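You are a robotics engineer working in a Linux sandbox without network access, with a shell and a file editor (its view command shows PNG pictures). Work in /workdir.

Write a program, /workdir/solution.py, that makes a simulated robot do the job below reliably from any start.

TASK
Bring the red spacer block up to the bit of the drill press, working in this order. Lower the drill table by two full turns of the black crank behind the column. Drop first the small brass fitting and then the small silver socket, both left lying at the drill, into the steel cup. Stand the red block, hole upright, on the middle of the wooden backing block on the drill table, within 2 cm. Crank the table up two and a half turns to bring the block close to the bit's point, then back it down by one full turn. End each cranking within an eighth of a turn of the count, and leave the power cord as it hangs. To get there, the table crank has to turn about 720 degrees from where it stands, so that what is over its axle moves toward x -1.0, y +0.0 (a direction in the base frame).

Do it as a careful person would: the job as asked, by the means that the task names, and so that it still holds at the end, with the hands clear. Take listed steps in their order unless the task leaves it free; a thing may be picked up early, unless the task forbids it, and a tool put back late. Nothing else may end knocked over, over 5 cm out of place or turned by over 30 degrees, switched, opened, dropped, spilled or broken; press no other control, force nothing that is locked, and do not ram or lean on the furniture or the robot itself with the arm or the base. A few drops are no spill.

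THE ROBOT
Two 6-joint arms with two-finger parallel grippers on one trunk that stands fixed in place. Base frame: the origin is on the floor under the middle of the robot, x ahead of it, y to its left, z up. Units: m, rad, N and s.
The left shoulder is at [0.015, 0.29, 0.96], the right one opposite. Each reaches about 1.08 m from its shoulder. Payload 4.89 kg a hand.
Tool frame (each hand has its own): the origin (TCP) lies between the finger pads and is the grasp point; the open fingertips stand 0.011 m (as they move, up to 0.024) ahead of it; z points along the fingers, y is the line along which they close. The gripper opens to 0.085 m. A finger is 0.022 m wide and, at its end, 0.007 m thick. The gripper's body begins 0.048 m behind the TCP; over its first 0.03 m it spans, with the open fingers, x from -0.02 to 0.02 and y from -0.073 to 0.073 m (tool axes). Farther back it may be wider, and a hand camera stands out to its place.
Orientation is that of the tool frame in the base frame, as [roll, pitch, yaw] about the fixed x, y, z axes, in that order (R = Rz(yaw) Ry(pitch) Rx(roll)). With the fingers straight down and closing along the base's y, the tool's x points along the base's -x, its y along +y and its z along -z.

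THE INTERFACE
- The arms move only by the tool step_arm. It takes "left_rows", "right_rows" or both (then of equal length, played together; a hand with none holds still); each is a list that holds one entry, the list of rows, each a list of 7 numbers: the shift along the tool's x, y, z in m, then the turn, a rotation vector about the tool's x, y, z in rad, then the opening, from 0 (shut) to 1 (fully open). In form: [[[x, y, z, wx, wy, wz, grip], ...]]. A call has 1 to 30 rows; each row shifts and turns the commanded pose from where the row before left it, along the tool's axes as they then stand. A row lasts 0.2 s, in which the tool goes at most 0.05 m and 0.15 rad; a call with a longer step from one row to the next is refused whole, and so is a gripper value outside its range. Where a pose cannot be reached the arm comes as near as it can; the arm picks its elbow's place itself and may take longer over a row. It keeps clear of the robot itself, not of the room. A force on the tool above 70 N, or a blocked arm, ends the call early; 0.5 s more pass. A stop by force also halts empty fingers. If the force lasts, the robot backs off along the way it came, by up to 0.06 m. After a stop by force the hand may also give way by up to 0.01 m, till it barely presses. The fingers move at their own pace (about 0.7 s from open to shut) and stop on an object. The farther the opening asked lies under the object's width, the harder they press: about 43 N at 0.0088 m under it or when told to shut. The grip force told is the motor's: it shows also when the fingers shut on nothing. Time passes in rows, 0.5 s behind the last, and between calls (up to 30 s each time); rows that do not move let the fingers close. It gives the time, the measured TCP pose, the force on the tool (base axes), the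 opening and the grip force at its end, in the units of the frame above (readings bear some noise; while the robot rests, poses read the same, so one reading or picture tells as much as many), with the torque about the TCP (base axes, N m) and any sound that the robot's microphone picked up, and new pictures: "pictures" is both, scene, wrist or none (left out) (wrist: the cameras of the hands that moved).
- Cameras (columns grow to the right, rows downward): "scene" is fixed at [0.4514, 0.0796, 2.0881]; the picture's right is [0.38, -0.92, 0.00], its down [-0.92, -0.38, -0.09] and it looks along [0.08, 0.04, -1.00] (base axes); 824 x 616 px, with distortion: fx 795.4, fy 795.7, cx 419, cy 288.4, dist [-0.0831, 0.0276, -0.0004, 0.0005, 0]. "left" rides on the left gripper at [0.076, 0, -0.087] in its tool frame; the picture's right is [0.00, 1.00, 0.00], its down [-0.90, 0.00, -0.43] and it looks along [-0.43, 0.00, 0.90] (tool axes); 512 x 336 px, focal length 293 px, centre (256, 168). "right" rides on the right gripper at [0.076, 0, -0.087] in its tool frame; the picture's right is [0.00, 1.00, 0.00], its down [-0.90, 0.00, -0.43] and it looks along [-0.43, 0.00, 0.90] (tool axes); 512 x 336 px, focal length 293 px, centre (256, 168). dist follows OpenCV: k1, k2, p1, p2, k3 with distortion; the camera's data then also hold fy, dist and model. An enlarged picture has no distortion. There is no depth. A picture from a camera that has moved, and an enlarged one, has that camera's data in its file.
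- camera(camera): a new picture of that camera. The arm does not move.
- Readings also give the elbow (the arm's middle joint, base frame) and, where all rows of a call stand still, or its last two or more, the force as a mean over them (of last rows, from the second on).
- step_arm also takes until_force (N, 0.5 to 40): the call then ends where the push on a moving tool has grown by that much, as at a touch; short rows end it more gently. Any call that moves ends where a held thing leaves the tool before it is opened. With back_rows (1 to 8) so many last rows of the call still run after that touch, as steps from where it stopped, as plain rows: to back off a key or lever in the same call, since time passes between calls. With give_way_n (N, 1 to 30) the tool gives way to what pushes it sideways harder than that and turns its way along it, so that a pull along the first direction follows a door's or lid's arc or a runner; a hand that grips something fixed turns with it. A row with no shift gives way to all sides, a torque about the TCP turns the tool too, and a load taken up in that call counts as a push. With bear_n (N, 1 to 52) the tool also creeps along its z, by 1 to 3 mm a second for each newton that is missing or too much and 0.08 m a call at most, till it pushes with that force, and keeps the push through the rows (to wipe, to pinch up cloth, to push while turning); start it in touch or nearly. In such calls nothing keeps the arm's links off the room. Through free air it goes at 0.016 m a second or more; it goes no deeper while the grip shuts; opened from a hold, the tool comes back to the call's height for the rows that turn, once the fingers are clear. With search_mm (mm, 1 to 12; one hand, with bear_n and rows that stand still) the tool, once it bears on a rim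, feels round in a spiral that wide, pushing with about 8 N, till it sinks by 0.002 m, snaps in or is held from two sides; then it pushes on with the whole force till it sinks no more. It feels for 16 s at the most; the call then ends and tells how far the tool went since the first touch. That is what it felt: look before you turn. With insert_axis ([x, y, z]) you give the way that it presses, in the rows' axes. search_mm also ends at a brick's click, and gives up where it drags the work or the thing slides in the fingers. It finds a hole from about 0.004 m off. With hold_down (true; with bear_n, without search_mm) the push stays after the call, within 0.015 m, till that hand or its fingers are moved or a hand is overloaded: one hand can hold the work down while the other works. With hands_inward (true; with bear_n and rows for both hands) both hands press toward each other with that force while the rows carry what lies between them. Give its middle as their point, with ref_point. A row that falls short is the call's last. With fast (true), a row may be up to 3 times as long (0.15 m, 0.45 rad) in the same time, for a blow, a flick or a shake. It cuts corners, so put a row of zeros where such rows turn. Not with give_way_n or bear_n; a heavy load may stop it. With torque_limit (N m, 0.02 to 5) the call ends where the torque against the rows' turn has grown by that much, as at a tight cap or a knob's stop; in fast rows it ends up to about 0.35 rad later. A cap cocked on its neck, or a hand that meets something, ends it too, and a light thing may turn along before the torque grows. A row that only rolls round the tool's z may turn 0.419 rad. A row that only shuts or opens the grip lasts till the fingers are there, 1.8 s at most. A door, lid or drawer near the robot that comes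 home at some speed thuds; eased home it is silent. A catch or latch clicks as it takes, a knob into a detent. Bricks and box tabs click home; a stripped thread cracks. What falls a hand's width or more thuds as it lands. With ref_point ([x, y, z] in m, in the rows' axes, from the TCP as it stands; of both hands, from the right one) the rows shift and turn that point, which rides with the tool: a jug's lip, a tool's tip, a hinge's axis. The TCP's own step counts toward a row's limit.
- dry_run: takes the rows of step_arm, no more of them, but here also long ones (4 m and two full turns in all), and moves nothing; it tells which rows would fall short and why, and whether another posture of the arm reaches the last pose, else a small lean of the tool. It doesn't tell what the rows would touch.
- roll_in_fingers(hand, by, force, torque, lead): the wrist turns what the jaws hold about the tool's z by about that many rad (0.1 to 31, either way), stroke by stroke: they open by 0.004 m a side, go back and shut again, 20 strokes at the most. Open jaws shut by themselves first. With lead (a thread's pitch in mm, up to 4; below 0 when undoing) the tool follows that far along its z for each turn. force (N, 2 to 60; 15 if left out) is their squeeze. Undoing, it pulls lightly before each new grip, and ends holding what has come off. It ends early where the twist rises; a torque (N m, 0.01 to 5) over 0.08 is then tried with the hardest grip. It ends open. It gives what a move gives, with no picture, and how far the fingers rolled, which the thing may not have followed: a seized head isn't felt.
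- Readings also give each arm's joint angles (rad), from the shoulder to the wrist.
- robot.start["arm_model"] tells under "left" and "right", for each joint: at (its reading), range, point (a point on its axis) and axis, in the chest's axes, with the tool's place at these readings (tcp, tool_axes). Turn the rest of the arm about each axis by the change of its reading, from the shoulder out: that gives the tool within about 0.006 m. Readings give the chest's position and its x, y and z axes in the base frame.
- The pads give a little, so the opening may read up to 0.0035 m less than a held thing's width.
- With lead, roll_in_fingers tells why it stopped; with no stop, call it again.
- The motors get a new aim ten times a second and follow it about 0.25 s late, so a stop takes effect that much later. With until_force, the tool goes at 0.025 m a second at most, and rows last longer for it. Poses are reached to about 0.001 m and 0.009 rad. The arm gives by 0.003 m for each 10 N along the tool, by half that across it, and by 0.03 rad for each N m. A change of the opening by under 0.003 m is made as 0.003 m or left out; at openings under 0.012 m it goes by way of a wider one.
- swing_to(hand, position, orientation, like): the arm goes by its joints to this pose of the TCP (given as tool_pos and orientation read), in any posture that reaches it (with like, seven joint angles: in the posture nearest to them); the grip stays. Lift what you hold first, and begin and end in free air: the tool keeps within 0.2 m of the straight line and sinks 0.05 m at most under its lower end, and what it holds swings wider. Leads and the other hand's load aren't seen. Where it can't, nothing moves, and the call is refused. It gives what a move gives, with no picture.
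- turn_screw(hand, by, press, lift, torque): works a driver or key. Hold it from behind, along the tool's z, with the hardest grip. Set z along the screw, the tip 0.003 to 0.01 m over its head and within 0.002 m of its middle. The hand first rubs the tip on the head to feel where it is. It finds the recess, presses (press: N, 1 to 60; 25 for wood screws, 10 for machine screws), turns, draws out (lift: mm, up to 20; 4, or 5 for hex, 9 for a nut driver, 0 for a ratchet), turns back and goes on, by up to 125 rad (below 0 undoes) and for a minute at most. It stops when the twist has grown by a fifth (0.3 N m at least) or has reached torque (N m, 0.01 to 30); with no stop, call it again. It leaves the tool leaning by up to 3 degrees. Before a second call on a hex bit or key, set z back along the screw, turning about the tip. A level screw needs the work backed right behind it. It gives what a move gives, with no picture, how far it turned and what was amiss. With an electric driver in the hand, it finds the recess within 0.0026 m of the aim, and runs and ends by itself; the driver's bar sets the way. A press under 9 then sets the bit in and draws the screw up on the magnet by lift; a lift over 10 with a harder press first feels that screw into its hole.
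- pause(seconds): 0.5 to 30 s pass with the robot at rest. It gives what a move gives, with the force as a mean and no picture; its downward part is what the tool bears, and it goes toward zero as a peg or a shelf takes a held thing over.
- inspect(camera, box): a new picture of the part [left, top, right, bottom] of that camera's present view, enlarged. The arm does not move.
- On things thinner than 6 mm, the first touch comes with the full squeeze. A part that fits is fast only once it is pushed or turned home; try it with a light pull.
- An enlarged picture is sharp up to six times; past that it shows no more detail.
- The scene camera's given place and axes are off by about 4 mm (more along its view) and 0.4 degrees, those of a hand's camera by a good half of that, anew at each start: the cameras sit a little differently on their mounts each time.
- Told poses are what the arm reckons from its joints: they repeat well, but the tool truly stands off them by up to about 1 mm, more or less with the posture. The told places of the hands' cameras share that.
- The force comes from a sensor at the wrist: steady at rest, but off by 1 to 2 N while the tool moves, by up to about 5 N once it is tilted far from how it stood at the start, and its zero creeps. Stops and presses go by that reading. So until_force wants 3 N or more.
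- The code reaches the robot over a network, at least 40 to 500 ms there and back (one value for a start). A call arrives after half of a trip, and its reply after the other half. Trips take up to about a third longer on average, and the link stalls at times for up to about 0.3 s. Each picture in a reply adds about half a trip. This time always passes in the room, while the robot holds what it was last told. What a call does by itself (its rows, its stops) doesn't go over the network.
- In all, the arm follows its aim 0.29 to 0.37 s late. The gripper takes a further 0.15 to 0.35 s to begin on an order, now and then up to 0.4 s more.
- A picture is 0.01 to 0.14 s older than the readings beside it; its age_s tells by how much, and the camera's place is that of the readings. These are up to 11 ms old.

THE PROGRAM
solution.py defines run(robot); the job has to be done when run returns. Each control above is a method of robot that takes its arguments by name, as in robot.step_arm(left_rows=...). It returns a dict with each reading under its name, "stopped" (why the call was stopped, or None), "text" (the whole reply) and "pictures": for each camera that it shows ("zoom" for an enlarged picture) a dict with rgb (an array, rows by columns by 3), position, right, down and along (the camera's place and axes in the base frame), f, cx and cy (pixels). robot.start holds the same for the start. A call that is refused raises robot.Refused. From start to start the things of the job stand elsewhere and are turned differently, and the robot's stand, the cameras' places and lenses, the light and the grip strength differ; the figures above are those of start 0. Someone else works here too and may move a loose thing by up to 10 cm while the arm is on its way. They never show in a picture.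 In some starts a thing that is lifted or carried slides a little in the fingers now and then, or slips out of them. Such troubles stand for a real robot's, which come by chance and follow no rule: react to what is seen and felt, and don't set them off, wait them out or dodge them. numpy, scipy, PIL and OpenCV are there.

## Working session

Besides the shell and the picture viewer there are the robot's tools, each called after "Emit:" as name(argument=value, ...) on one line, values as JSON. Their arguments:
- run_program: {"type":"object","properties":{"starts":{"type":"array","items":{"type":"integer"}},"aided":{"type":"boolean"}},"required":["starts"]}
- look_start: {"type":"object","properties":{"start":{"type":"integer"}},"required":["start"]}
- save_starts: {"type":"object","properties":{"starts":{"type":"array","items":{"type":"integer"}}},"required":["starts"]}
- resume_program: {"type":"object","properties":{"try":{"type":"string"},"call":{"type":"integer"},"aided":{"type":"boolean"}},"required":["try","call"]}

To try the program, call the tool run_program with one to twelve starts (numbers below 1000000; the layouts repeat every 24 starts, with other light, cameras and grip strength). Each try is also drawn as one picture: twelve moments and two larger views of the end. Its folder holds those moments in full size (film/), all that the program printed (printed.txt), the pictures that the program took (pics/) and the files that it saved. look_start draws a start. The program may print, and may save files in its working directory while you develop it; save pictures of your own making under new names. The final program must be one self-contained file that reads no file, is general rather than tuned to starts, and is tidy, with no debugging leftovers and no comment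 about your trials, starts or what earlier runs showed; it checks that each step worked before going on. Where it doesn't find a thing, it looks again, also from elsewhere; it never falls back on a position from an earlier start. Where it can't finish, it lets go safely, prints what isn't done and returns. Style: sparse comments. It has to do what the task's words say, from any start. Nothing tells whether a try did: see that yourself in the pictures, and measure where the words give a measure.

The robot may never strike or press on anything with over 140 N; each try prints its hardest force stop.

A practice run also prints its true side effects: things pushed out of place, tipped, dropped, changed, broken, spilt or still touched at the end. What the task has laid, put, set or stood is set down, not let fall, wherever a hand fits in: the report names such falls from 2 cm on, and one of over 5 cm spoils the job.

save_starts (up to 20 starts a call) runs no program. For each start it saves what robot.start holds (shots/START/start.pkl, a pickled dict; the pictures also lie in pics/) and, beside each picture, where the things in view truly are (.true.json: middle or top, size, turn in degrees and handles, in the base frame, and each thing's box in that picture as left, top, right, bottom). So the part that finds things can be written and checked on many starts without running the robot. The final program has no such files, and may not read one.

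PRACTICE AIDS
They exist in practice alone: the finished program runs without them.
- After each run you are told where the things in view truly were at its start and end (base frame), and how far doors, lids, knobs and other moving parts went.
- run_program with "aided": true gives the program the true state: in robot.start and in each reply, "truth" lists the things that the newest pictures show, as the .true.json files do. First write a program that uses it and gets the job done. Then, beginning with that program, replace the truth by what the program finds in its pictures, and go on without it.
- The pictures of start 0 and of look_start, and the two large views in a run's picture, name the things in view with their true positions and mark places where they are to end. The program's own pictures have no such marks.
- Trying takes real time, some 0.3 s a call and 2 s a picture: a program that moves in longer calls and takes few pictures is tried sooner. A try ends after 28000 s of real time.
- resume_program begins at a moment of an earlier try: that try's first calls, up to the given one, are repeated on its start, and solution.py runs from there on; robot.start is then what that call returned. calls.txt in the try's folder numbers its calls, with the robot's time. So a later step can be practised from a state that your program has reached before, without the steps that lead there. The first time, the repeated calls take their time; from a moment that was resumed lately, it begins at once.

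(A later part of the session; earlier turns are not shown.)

```bash
cd /workdir; ls -la . src dev runs; cat src/10_geometry.py
```

```text
.:
total 40
drwxr-xr-x  8 agent agent 4096 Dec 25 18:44 .
drwxr-xr-x 22 root  root  4096 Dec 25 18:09 ..
drwxr-xr-x  2 agent agent 4096 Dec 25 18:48 dev
drwxr-xr-x  2 agent agent 4096 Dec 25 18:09 pics
drwxr-xr-x  5 agent agent 4096 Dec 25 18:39 runs
drwxr-xr-x 26 agent agent 4096 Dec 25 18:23 shots
-rw-r--r--  1 agent agent 3045 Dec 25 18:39 solution.py
drwxr-xr-x  2 agent agent 4096 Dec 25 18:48 src
drwxr-xr-x  3 agent agent 4096 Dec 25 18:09 start0

dev:
total 12440
drwxr-xr-x 2 agent agent    4096 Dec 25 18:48 .
drwxr-xr-x 8 agent agent    4096 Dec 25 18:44 ..
-rw-r--r-- 1 agent agent   34005 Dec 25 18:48 _all.py
-rw-r--r-- 1 agent agent    1898 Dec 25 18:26 core0.py
-rw-r--r-- 1 agent agent     923 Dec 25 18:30 crank1.py
-rw-r--r-- 1 agent agent    1119 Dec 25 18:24 kin.py
-rw-r--r-- 1 agent agent     977 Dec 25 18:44 lib.py
-rw-r--r-- 1 agent agent 3289539 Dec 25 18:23 m0.png
-rw-r--r-- 1 agent agent 3175061 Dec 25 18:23 m1.png
-rw-r--r-- 1 agent agent     700 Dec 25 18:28 mont.py
-rw-r--r-- 1 agent agent    4678 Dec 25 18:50 o1.txt
-rw-r--r-- 1 agent agent    4819 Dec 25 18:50 o2.txt
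-rw-r--r-- 1 agent agent    1147 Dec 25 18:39 selfie.py
-rw-r--r-- 1 agent agent     948 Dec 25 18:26 survey.py
-rw-r--r-- 1 agent agent    1999 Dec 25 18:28 t1.py
-rw-r--r-- 1 agent agent     342 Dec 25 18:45 t1b.py
-rw-r--r-- 1 agent agent    1244 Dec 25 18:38 t2.py
-rw-r--r-- 1 agent agent     861 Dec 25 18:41 t3.py
-rw-r--r-- 1 agent agent     571 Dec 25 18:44 t4.py
-rw-r--r-- 1 agent agent     976 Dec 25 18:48 t5.py
-rw-r--r-- 1 agent agent     587 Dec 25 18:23 tab.py
-rw-r--r-- 1 agent agent    1424 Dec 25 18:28 util.py
-rw-r--r-- 1 agent agent 2308046 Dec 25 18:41 v.png
-rw-r--r-- 1 agent agent 3827662 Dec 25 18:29 v2.png
-rw-r--r-- 1 agent agent    2719 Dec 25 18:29 wire.py

runs:
total 20
drwxr-xr-x 5 agent agent 4096 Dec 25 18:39 .
drwxr-xr-x 8 agent agent 4096 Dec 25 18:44 ..
drwxr-xr-x 4 agent agent 4096 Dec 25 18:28 003_start7
drwxr-xr-x 4 agent agent 4096 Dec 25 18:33 004_start7
drwxr-xr-x 4 agent agent 4096 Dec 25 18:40 005_start7

src:
total 48
drwxr-xr-x 2 agent agent  4096 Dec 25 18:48 .
drwxr-xr-x 8 agent agent  4096 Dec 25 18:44 ..
-rw-r--r-- 1 agent agent 13765 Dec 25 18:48 10_geometry.py
-rw-r--r-- 1 agent agent  6241 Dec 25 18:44 20_planning.py
-rw-r--r-- 1 agent agent  6218 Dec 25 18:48 30_motion.py
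-rw-r--r-- 1 agent agent  7781 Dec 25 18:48 40_grasps.py
"""Drill press job: lower the table, clear two parts into the cup, set the spacer under the bit, raise the table.

Plans are made in the drill's frame: origin on the floor under the middle of the backing block,
y toward the column, z up. Heights of things on the table are given for the table's first level.
"""
import itertools
from dataclasses import dataclass, replace

import cv2
import numpy as np
from scipy import ndimage, optimize
from scipy.spatial.transform import Rotation

UP = np.array([0.0, 0.0, 1.0])
TURN = 2 * np.pi
rad = np.radians

TABLE_TOP, WOOD_TOP = 1.093, 1.131
TABLE_LOW, TABLE_HIGH = np.array([-0.149, -0.141]), np.array([0.157, 0.159])
BIT, BIT_TIP, BIT_RADIUS = np.array([0.004, -0.001]), 1.170, 0.005
COLUMN = np.array([0.004, 0.219])
AXLE, CRANK_RADIUS, HANDLE_RADIUS = np.array([-0.016, 0.387, 1.07]), 0.08, 0.011
LEAD = 0.015
SIZES = {'wood': (0.16, 0.21, 0.038), 'cup': (0.072, 0.072, 0.075), 'fitting': (0.044, 0.015, 0.013),
         'socket': (0.023, 0.023, 0.028), 'block': (0.04, 0.04, 0.025)}
CUP_FOOT, CUP_RIM = 0.031, 0.035

FULL_OPEN, TOOL_LENGTH, FINGER_REACH = 0.085, 0.242, 0.0245
CAMERA_AT = np.array([0.076, 0.0, -0.087])
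CAMERA_PITCH = rad(25.4)


class Failure(Exception):
    """A step can't be done."""


def turn_about(axis, angle):
    angle = np.asarray(angle, float)
    i, j = (axis + 1) % 3, (axis + 2) % 3
    m = np.zeros(angle.shape + (3, 3))
    m[..., axis, axis] = 1
    m[..., i, i] = m[..., j, j] = np.cos(angle)
    m[..., j, i] = np.sin(angle)
    m[..., i, j] = -np.sin(angle)
    return m


def wrap(angle, period=TURN):
    return (angle + period / 2) % period - period / 2


def length(v):
    return np.sqrt((np.asarray(v) ** 2).sum(-1))


def flat(heading):
    return np.stack([np.cos(heading), np.sin(heading), np.zeros_like(heading)], -1)


def attitude(heading, tilt, roll):
    """Tool axes with the fingers `tilt` below level; roll 0 has the hand's camera on top."""
    ahead = np.array([[0.0, 0, 1], [0, -1, 0], [1, 0, 0]])
    return turn_about(2, heading) @ turn_about(1, tilt) @ ahead @ turn_about(2, roll)


def poses_of(states):
    """States are rows of x, y, z, heading, tilt, roll."""
    states = np.atleast_2d(states)
    return states[:, :3], attitude(*states[:, 3:].T)


def shifted(state, shift):
    return state + np.concatenate([shift, np.zeros_like(shift)], -1)


def subdivide(points, scale, step):
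    out = [points[0][None]]
    for a, b in zip(points[:-1], points[1:]):
        n = max(1, int(np.ceil(length((b - a) * scale) / step)))
        out.append(np.linspace(a, b, n + 1)[1:])
    return np.concatenate(out)


@dataclass
class Thing:
    """A loose thing; `foot` is the height of what it stands on, for the table's first level."""
    kind: str
    xy: np.ndarray
    yaw: float = 0.0
    foot: float = WOOD_TOP
    tipped: bool = False

    @property
    def size(self):
        a, b, c = SIZES[self.kind]
        return np.array((c, b, a) if self.tipped else (a, b, c))

    def centre(self, level):
        return np.array([*self.xy, self.foot + level + self.size[2] / 2])

    def balls(self, level):
        radius = min(self.size.min() / 2 + 0.001, 0.007)
        spans = [np.linspace(radius - s / 2, s / 2 - radius, int(np.ceil(s / 0.016))) for s in self.size]
        grid = np.array(list(itertools.product(*spans))) * (self.size > 0.016)
        return np.c_[grid @ turn_about(2, self.yaw).T + self.centre(level), np.full(len(grid), radius + 0.001)]


def box_distance(p, low, high):
    d = np.abs(p - np.add(low, high) / 2) - np.subtract(high, low) / 2
    return length(np.maximum(d, 0)) + np.minimum(d.max(-1), 0)


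def post_distance(p, xy, radius, bottom, top):
    side = length(p[..., :2] - xy) - radius
    end = np.maximum(bottom - p[..., 2], p[..., 2] - top)
    return np.hypot(np.maximum(side, 0), np.maximum(end, 0)) + np.minimum(np.maximum(side, end), 0)


def cup_distance(p, xy, foot):
    height = SIZES['cup'][2]
    r, z = length(p[..., :2] - xy), p[..., 2] - foot
    along = np.clip(z / height, 0, 1)
    wall = np.hypot(r - (CUP_FOOT + (CUP_RIM - CUP_FOOT) * along), z - along * height)
    return wall - 0.0015


class Site:
    """Where the drill stands, how its crank is turned and what lies on its table."""

    BOXES = [((-0.075, -0.055, 1.455), (0.085, 0.30, 1.69)),      # head
             ((-0.04, -0.095, 1.52), (0.05, 0.0, 1.69)),          # switch
             ((-0.125, -0.135, 1.66), (0.135, 0.5, 2.1)),         # belt cover
             ((0.03, -0.08, 1.38), (0.12, -0.02, 1.69)),          # depth stop
             ((0.09, -0.12, 1.32), (0.20, 0.22, 1.69)),           # feed levers
             ((0.11, 0.25, 0.5), (0.30, 0.65, 1.5)),              # power cord
             ((0.04, 0.25, 1.2), (0.15, 0.32, 1.5)),
             ((0.0, 0.27, 1.335), (0.15, 0.42, 1.46)),            # motor lead
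             ((-3.0, 0.648, 0.0), (3.0, 1.5, 3.0))]               # wall
    POSTS = [(BIT, BIT_RADIUS, BIT_TIP, 1.3), (BIT, 0.027, 1.29, 1.4), (BIT, 0.042, 1.385, 1.42),
             (BIT, 0.062, 1.405, 1.69), (COLUMN, 0.044, 0.0, 1.5), (COLUMN, 0.052, 1.2, 1.242),
             (np.array([0.004, 0.38]), 0.082, 1.44, 1.69)]

    def __init__(self, xy, yaw):
        self.place(xy, yaw)
        self.crank = 0.0
        self.things = {'wood': Thing('wood', np.zeros(2), 0.0, TABLE_TOP)}
        self.surveyed = False

    def place(self, xy, yaw):
        self.origin, self.yaw, self.axes = np.array([*xy, 0.0]), yaw, turn_about(2, yaw)

    @property
    def level(self):
        return LEAD * self.crank / TURN

    def to_base(self, p):
        return p @ self.axes.T + self.origin

    def from_base(self, p):
        return (p - self.origin) @ self.axes

    def handle(self, angle):
        angle = np.asarray(angle, float)
        return AXLE + np.stack([-CRANK_RADIUS * np.sin(angle), np.zeros_like(angle),
                                LEAD * angle / TURN - CRANK_RADIUS * np.cos(angle)], -1)

    def distance(self, p, skip=(), sink=0.0, near=0.08):
        """Distance of points from all but the things in `skip`, with table and wood taken `sink` lower."""
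        level, x = self.level, AXLE[0]
        boxes = self.BOXES + [((*TABLE_LOW - 0.003, 1.0 + level), (*TABLE_HIGH + 0.003, TABLE_TOP + level - sink))]
        if 'handle' in skip:
            boxes.append(((x - 0.09, 0.25, 0.94), (x + 0.09, 0.334, 1.17)))
        else:
            ends = np.array([self.handle(self.crank), AXLE + UP * level])
            boxes.append(((ends[:, 0].min() - 0.02, 0.25, ends[:, 2].min() - 0.02),
                          (ends[:, 0].max() + 0.02, 0.402, ends[:, 2].max() + 0.02)))
        if not self.surveyed and 'unseen' not in skip:
            boxes.append(((-0.15, -0.14, 1.0), (0.15, 0.15, WOOD_TOP + level + 0.03)))
            boxes.append(((-0.08, -0.11, 1.0), (0.1, 0.12, WOOD_TOP + level + 0.08)))
        d = np.full(p.shape[:-1], 1.0)
        low, high = p.reshape(-1, 3).min(0) - near, p.reshape(-1, 3).max(0) + near
        for a, b in boxes:
            if (a < high).all() and (b > low).all():
                d = np.minimum(d, box_distance(p, a, b))
        for xy, radius, bottom, top in self.POSTS + [(COLUMN, 0.062, 0.92 + level, 1.087 + level)]:
            if ((*xy - radius, bottom) < high).all() and ((*xy + radius, top) > low).all():
                d = np.minimum(d, post_distance(p, xy, radius, bottom, top))
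        for name, thing in self.things.items():
            centre, half = thing.centre(level), thing.size / 2
            if name in skip or (centre - length(half) > high).any() or (centre + length(half) < low).any():
                continue
            if thing.kind == 'cup':
                d = np.minimum(d, cup_distance(p, thing.xy, thing.foot + level))
            else:
                top = half - UP * sink * (thing.kind == 'wood')
                d = np.minimum(d, box_distance((p - centre) @ turn_about(2, thing.yaw), -half, top))
        return d


def gripper_balls(width):
    """Balls (x, y, z, radius in the tool frame) that cover the gripper, its camera and the flange."""
    half = width / 2
    tip = np.sqrt(0.0575 ** 2 - (half - 0.0057) ** 2) - 0.0328
    spread = (width - 0.03) / 0.055
    knee, knuckle = np.array([0.062 + 0.005 * spread, -0.075 - 0.017 * spread]), np.array([half + 0.026, tip - 0.052])
    finger = [(x, half + 0.0035, tip - z, 0.004) for x in (-0.0075, 0, 0.0075) for z in (0.0035, 0.011, 0.02, 0.03)]
    finger += [(x, half + 0.007, tip - z, 0.007) for x in (-0.005, 0.005) for z in (0.013, 0.024, 0.035)]
    finger += [(x, *yz, 0.009) for x in (-0.011, 0.011)
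               for yz in np.linspace((half + 0.008, tip - 0.046), (0.013, -0.07), 4)]
    finger += [(x, *knuckle, 0.008) for x in (-0.006, 0.006)]
    finger += [(0, *yz, 0.009) for yz in np.linspace(knuckle, knee, 5)[1:]]
    finger += [(0, 0.046, -0.079, 0.012), (0, 0.014, -0.068, 0.018), (0, 0.022, -0.088, 0.021)]
    finger += [(-0.044, 0.007, z, 0.015) for z in (-0.095, -0.113)] + [(0.081, 0.004, -0.101, 0.017)]
    body = [(*(0.024 * flat(a)[:2]), -0.113, 0.015) for a in np.arange(8) * TURN / 8]
    body += [(0.045, 0, -0.119, 0.008), (0.058, 0, -0.113, 0.008)]
    body += [(0, 0, z, 0.044) for z in (-0.145, -0.175, -0.21, -0.242, -0.265)]
    return np.concatenate([finger, np.array(finger) * (1, -1, 1, 1), body])


class Arm:
    """Kinematics of one six-joint arm, with its present posture and commanded pose."""

    UPPER, FORE, SIDEWAYS, WRIST = 0.425, 0.392, 0.134, 0.1
    JOINTS = [0, 1, 3, 4, 5, 6]
    LINK_RADII = np.repeat([0.075, 0.065, 0.072, 0.055, 0.052], [2, 6, 3, 8, 6])

    def __init__(self, name, start):
        model = start['arm_model'][name]
        self.name, self.side = name, 1 if name == 'right' else -1
        self.base = np.add(start['chest position'], model['point'][0])
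        self.low, self.high = (np.array(model['range'])[self.JOINTS] + (0.11, -0.11)).T
        self.low[2] = 0.28
        self.rest_axes = np.array([[-1.0, 0, 0], [0, 0, self.side], [0, self.side, 0]])
        self.read(start)
        self.aim = self.pose
        self.opening = self.width

    def read(self, reply):
        self.q = np.array(reply[self.name + '_joint angles'])[self.JOINTS]
        self.pose = (np.array(reply[self.name + '_tool_pos']),
                     Rotation.from_euler('xyz', reply[self.name + '_orientation']).as_matrix())
        self.width = reply[self.name + '_width']
        self.force = np.array(reply[self.name + '_contact_force'])

    def forward(self, q):
        """Tool positions, tool axes and the middles of the balls that cover the links."""
        q = np.atleast_2d(q)
        yaw, pitch = self.side * q[:, 0], q[:, 1] + q[:, 2] - q[:, 3]
        out, inward = flat(yaw), self.side * flat(yaw + np.pi / 2)

        def ray(angle):
            return np.sin(angle)[:, None] * out + np.cos(angle)[:, None] * UP

        upper, fore, wrist = ray(q[:, 1]), ray(q[:, 1] + q[:, 2]), ray(pitch + np.pi / 2)
        elbow = self.base + self.UPPER * upper
        hand = elbow + self.FORE * fore
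        axes = (turn_about(2, yaw) @ turn_about(1, pitch) @ turn_about(0, -self.side * q[:, 4])
                @ turn_about(1, q[:, 5]) @ self.rest_axes)
        position = hand + self.SIDEWAYS * inward + self.WRIST * wrist + TOOL_LENGTH * axes[:, :, 2]
        links = [self.base + s * inward for s in (0.0, 0.15)]
        links += [self.base + 0.138 * inward + s * upper for s in np.linspace(0.07, 0.36, 6)]
        links += [elbow + s * inward for s in (0.155, 0.08, 0.007)]
        links += [elbow + 0.007 * inward + s * fore for s in np.linspace(0.06, 0.35, 8)]
        links += [hand + s * inward for s in (-0.015, 0.035, 0.085)]
        links += [hand + self.SIDEWAYS * inward + s * wrist for s in (-0.022, 0.015, 0.055)]
        return position, axes, np.stack(links, 1)

    def inverse(self, position, axes, flip):
        """Joint angles with the wrist on side `flip` (1 or -1); nan where there are none."""
        w = position - TOOL_LENGTH * axes[:, :, 2] - self.base
        with np.errstate(invalid='ignore'):
            reach = np.sqrt(w[:, 0] ** 2 + w[:, 1] ** 2 - self.SIDEWAYS ** 2)
            yaw = np.arctan2(w[:, 1], w[:, 0]) - np.arctan2(self.side * self.SIDEWAYS, reach)
            m = turn_about(2, -yaw) @ axes @ self.rest_axes.T
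            sign = -self.side * flip
            pitch = np.arctan2(sign * m[:, 0, 1], sign * m[:, 2, 1])
            x, z = reach - self.WRIST * np.cos(pitch), w[:, 2] + self.WRIST * np.sin(pitch)
            elbow = np.arccos((x * x + z * z - self.UPPER ** 2 - self.FORE ** 2) / (2 * self.UPPER * self.FORE))
            lift = np.arctan2(x, z) - np.arctan2(self.FORE * np.sin(elbow), self.UPPER + self.FORE * np.cos(elbow))
            middle = (self.low[3] + self.high[3]) / 2
            q = np.stack([wrap(self.side * yaw), lift, elbow, middle + wrap(lift + elbow - pitch - middle),
                          flip * np.arccos(np.clip(m[:, 1, 1], -1, 1)),
                          np.arctan2(sign * m[:, 1, 0], -sign * m[:, 1, 2])], 1)
        q[~self.allows(q) | (reach < 0.1)] = np.nan
        return q

    def allows(self, q):
        return ((q > self.low) & (q < self.high)).all(-1) & (np.abs(np.sin(q[..., 4])) > 0.24)

    @property
    def flip(self):
        return 1 if self.q[4] > 0 else -1

    def coarse_balls(self, position, axes, links):
        hand = np.array([(0, 0, -0.25, 0.055), (0, 0, -0.19, 0.05), (0, 0, -0.12, 0.06), (0.08, 0, -0.1, 0.03),
                         (0, 0.035, -0.06, 0.05), (0, -0.035, -0.06, 0.05), (0, 0, -0.01, 0.06)])
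        points = position[:, None] + hand[:, :3] @ axes.transpose(0, 2, 1)
        return np.concatenate([links, points], 1), np.concatenate([self.LINK_RADII, hand[:, 3]])
```

```bash
cd /workdir; cat src/20_planning.py src/30_motion.py
```

```text
JOINT_SCALE = np.array([0.7, 0.7, 0.5, 0.3, 0.27, 0.1])
STATE_SCALE = np.array([1, 1, 1, 0.2, 0.2, 0.1])


def find_route(start, goal, is_free, low, high, scale, step, rounds, rng):
    """Corner points from start to goal by two random trees, then shortened; None if none is found."""

    def advance(a, b):
        points = subdivide([a, b], scale, step)[1:]
        free = is_free(points)
        return points[:len(points) if free.all() else max(free.argmin() - 1, 0)], free.all()

    if advance(start, goal)[1]:
        return [start, goal]
    trees = [([start], [-1]), ([goal], [-1])]

    def grow(tree, target, most):
        nodes, parents = tree
        gaps = length((np.array(nodes) - target) * scale)
        k = gaps.argmin()
        points, whole = advance(nodes[k], nodes[k] + (target - nodes[k]) * min(1, most / max(gaps[k], 1e-9)))
        if len(points):
            nodes.append(points[-1])
            parents.append(k)
        return len(points) > 0, whole

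    def branch(tree):
        k, points = len(tree[0]) - 1, []
        while k >= 0:
            points.append(tree[0][k])
            k = tree[1][k]
        return points

    for i in range(rounds):
        mine, other = trees[i % 2], trees[1 - i % 2]
        spread = rng.choice([0.03, 0.1, 0.3])
        target = np.clip(mine[0][rng.integers(len(mine[0]))] + rng.normal(size=len(start)) * spread / scale, low, high)
        if grow(mine, target, 20 * step)[0] and grow(other, mine[0][-1], np.inf)[1]:
            break
    else:
        return None
    route = branch(trees[0])[::-1] + branch(trees[1])[1:]
    for _ in range(40):
        if len(route) < 3:
            break
        i, j = np.sort(rng.choice(len(route) - 1, 2, replace=False))
        a, b = (route[k] + (route[k + 1] - route[k]) * rng.random() for k in (i, j))
        if advance(a, b)[1]:
            route = route[:i + 1] + [a, b] + route[j + 1:]
    pruned, k = [start], 0
    while k < len(route) - 1:
        k = next(j for j in range(len(route) - 1, k, -1) if j == k + 1 or advance(route[k], route[j])[1])
        pruned.append(route[k])
    return pruned


@dataclass
class Hand:
    """An arm in one wrist posture, with an opening and a load (balls in the tool frame), for planning."""
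    site: Site
    arm: Arm
    flip: int
    width: float
    load: np.ndarray = None
    skip: tuple = ()
    sink: float = 0.0
    other: Arm = None

    def joints(self, position, axes):
        return self.arm.inverse(self.site.to_base(position), self.site.axes @ axes, self.flip)

    def room_at(self, q):
        """Clearance of each posture; -1 where the arm can't take it."""
        q = np.atleast_2d(q)
        room = np.full(len(q), -1.0)
        balls = gripper_balls(self.width)
        if self.load is not None:
            balls = np.concatenate([balls, self.load])
        valid = np.flatnonzero(self.arm.allows(q))
        for rows in np.array_split(valid, len(valid) // 400 + 1) if len(valid) else []:
            position, axes, links = self.arm.forward(q[rows])
            points = position[:, None] + balls[:, :3] @ axes.transpose(0, 2, 1)
            gaps = [self.site.distance(self.site.from_base(points), self.skip, self.sink) - balls[:, 3],
                    self.site.distance(self.site.from_base(links), self.skip, near=0.14) - Arm.LINK_RADII]
            points, radii = self.arm.coarse_balls(position, axes, links)
            gaps.append(box_distance(points[:, 4:], (-0.15, -0.56, 0.0), (0.18, 0.56, 0.81)) - radii[4:])
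            gaps.append(post_distance(points, (-0.07, 0), 0.04, 0.0, 1.5) - radii)
            gaps.append(box_distance(points, (-0.13, -0.13, 1.48), (0.02, 0.13, 1.72)) - radii)
            pairs = [(points[:, 19:], radii[19:], points[:, :9], radii[:9]),
                     (points[:, 27:], radii[27:], points[:, 9:19], radii[9:19] - 0.02)]
            if self.other is not None:
                pairs.append((points, radii + 0.01, *self.other.coarse_balls(*self.other.forward(self.other.q))))
            for a, ra, b, rb in pairs:
                gaps.append((length(a[:, :, None] - b[:, None]) - rb).min(2) - ra)
            room[rows] = np.minimum(np.concatenate(gaps, 1).min(1), 0.06)
        return room

    def room(self, states):
        return self.room_at(self.joints(*poses_of(states)))

    def room_along(self, position, axes):
        q = self.joints(position, axes)
        if np.isnan(q).any() or np.abs(np.diff(q, axis=0)).max(initial=0) > 0.6:
            return -1.0
        return self.room_at(q).min()

    def room_through(self, states):
        return self.room_along(*poses_of(subdivide(states, STATE_SCALE, 0.006)))

    def margin_test(self, ends, margin):
        """Postures pass with `margin` of room, or less close to a tighter end of the way."""
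        rooms, places = self.room_at(ends) - 0.001, self.arm.forward(ends)[0]

        def passes(q):
            away = length(self.arm.forward(np.nan_to_num(q))[0][:, None] - places)
            return self.room_at(q) > np.minimum(margin, (rooms + 0.1 * away).min(1))
        return passes

    def joint_route(self, start, goal, rng):
        low, high = self.arm.low.copy(), self.arm.high.copy()
        low[4], high[4] = sorted((0.25 * self.flip, 2.85 * self.flip))
        for margin, rounds in ((0.035, 150), (0.02, 500), (0.01, 1500)):
            route = find_route(start, goal, self.margin_test(np.array([start, goal]), margin),
                               low, high, JOINT_SCALE, 0.012, rounds, rng)
            if route:
                return route
        return None

    def carry_route(self, start, goal, low, high, rng):
        """A way between two states that keeps within the given bounds."""
        ends = self.joints(*poses_of([start, goal]))
        low, high = np.minimum(low, np.minimum(start, goal)), np.maximum(high, np.maximum(start, goal))
        for margin, rounds in ((0.012, 150), (0.007, 300)):
            passes = self.margin_test(ends, margin)
            route = find_route(start, goal, lambda s: passes(self.joints(*poses_of(s))),
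                               low, high, STATE_SCALE, 0.005, rounds, rng)
            if route and self.room_through(route) > 0:
                return route
        return None


class Blocked(Exception):
    """A move ended early."""


def states_grid(headings, tilts, rolls=(0.0, np.pi)):
    angles = np.array(list(itertools.product(headings, tilts, rolls)))
    return np.c_[np.zeros((len(angles), 3)), angles]


class Mover:
    """Carries out collision-checked moves of both arms."""

    FLIPS = (1,)

    def __init__(self, robot):
        self.robot = robot
        self.arms = [Arm(name, robot.start) for name in ('left', 'right')]
        self.rng = np.random.default_rng(0)
        self.site = None
        self.parked = {}
        self.active = None
        self.reply = robot.start

    def other(self, arm):
        return self.arms[1 - self.arms.index(arm)]

    def hand(self, arm, width=None, **options):
        """The arm as it is now, beside the other arm."""
        return Hand(self.site, arm, arm.flip, arm.width if width is None else width, other=self.other(arm), **options)

    def hands(self, width, **options):
        return [Hand(self.site, arm, flip, width, **options) for arm in self.arms for flip in self.FLIPS]

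    def switch_cost(self, hand):
        return (hand.arm is not self.active) + 2 * (hand.flip != hand.arm.flip)

    def note(self, reply):
        self.reply = reply
        for arm in self.arms:
            arm.read(reply)

    def play(self, arm, positions, axes, openings=None, **options):
        """One row for each pose (base frame). Raises Blocked if the arm stops short."""
        openings = np.broadcast_to(arm.opening if openings is None else openings, len(positions))
        rows = []
        for position, turn, opening in zip(positions, axes, openings):
            at, turned = arm.aim
            rows.append([*(position - at) @ turned, *Rotation.from_matrix(turned.T @ turn).as_rotvec(),
                         np.clip(opening / FULL_OPEN, 0, 1)])
            arm.aim = position, turn
        self.parked.pop(arm.name, None)
        for k in range(0, len(rows), 30):
            part = np.array(rows[k:k + 30])
            self.note(self.robot.step_arm(**{arm.name + '_rows': [part.tolist()]}, **options))
            arm.opening = part[-1, 6] * FULL_OPEN
            if self.reply['stopped']:
                arm.aim = arm.pose
                raise Blocked(self.reply['stopped'])
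        if length(arm.pose[0] - arm.aim[0]) > 0.015:
            arm.aim = arm.pose
            raise Blocked(f'the {arm.name} arm fell short')

    def glide(self, arm, positions, axes, pace=0.012, **options):
        """Through poses of the drill's frame, at `pace` metres a row at most."""
        keys = [arm.aim, *zip(self.site.to_base(positions), self.site.axes @ axes)]
        poses = []
        for (p0, r0), (p1, r1) in zip(keys[:-1], keys[1:]):
            turn = Rotation.from_matrix(r0.T @ r1).as_rotvec()
            n = int(max(length(p1 - p0) / pace, length(turn) / min(0.14, 7 * pace))) + 1
            poses += [(p0 + (p1 - p0) * s, r0 @ Rotation.from_rotvec(turn * s).as_matrix())
                      for s in np.arange(1, n + 1) / n]
        self.play(arm, *map(np.array, zip(*poses)), **options)

    def slide(self, arm, states, pace=0.012, **options):
        """Through states, resting for a row at each so that no corner is cut."""
        legs = [subdivide([a, b], STATE_SCALE, 0.98 * pace)[1:] for a, b in zip(states[:-1], states[1:])]
        dense = np.concatenate([part for leg in legs for part in (leg, leg[-1:])])[:-1]
        self.glide(arm, *poses_of(dense), pace=pace, **options)

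    def grip(self, arm, width):
        self.play(arm, [arm.aim[0]], [arm.aim[1]], width)
        return arm.width

    def pose_of(self, arm):
        return self.site.from_base(arm.aim[0]), self.site.axes.T @ arm.aim[1]

    def travel(self, arm, goal):
        """Take the empty hand to a posture, slowly where it passes close to something."""
        hand = self.hand(arm)
        start = arm.inverse(arm.aim[0][None], arm.aim[1][None], arm.flip)[0]
        start = np.where(np.isnan(start), arm.q, start)
        route = hand.joint_route(start, goal, self.rng)
        if route is None:
            raise Blocked(f'no free way for the {arm.name} arm')
        rows = []
        for a, b in zip(route[:-1], route[1:]):
            q = subdivide([a, b], JOINT_SCALE, 0.002)
            position, axes, links = arm.forward(q)
            room = ndimage.minimum_filter1d(hand.room_at(q[::4]), 9).repeat(4)[1:len(q)]
            turn = length(Rotation.from_matrix(axes[1:] @ axes[:-1].transpose(0, 2, 1)).as_rotvec())
            way = np.maximum(length(np.diff(position, axis=0)), length(np.diff(links, axis=0)).max(1))
            cost = np.maximum.reduce([way / np.clip(0.7 * room, 0.012, 0.04), turn / 0.125,
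                                      np.abs(np.diff(q, axis=0)).max(1) / 0.2])
            spent = np.r_[0, np.cumsum(cost)]
            marks = np.linspace(0, spent[-1], int(spent[-1]) + 2)[1:]
            rows += [a + (b - a) * s for s in np.interp(marks, spent, np.linspace(0, 1, len(q)))] + [b]
        self.play(arm, *arm.forward(np.array(rows[:-1]))[:2])

    def park(self, arm):
        """Fold the arm up over its base, as far from the work as there is room."""
        if arm.name in self.parked:
            return
        wrist = 1.1 if arm.flip > 0 else 0.0
        q = np.array([(swing, -0.55, 1.65, wrist, arm.flip * np.pi / 2, np.clip(arm.q[5], -1.5, 1.5))
                      for swing in np.arange(-0.9, 0.95, 0.15)])
        hand = self.hand(arm)
        away = length(self.site.from_base(arm.forward(q)[0])[:, :2] - (-0.25, 0.1))
        self.travel(arm, q[np.argmax(10 * np.minimum(hand.room_at(q), 0.04) + 0.5 * np.minimum(away, 0.45)
                                     - 0.03 * np.abs(q[:, 0]))])
        self.parked[arm.name] = True

    def reach(self, hand, position, axes):
        """Bring a planned hand to a pose of the drill's frame, with its opening."""
        arm = hand.arm
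        self.park(self.other(arm))
        self.active = arm
        if hand.width < arm.width - 0.003:
            self.grip(arm, hand.width)
        self.travel(arm, hand.joints(position[None], axes[None])[0])
        if abs(hand.width - arm.width) > 0.003:
            self.grip(arm, hand.width)
```

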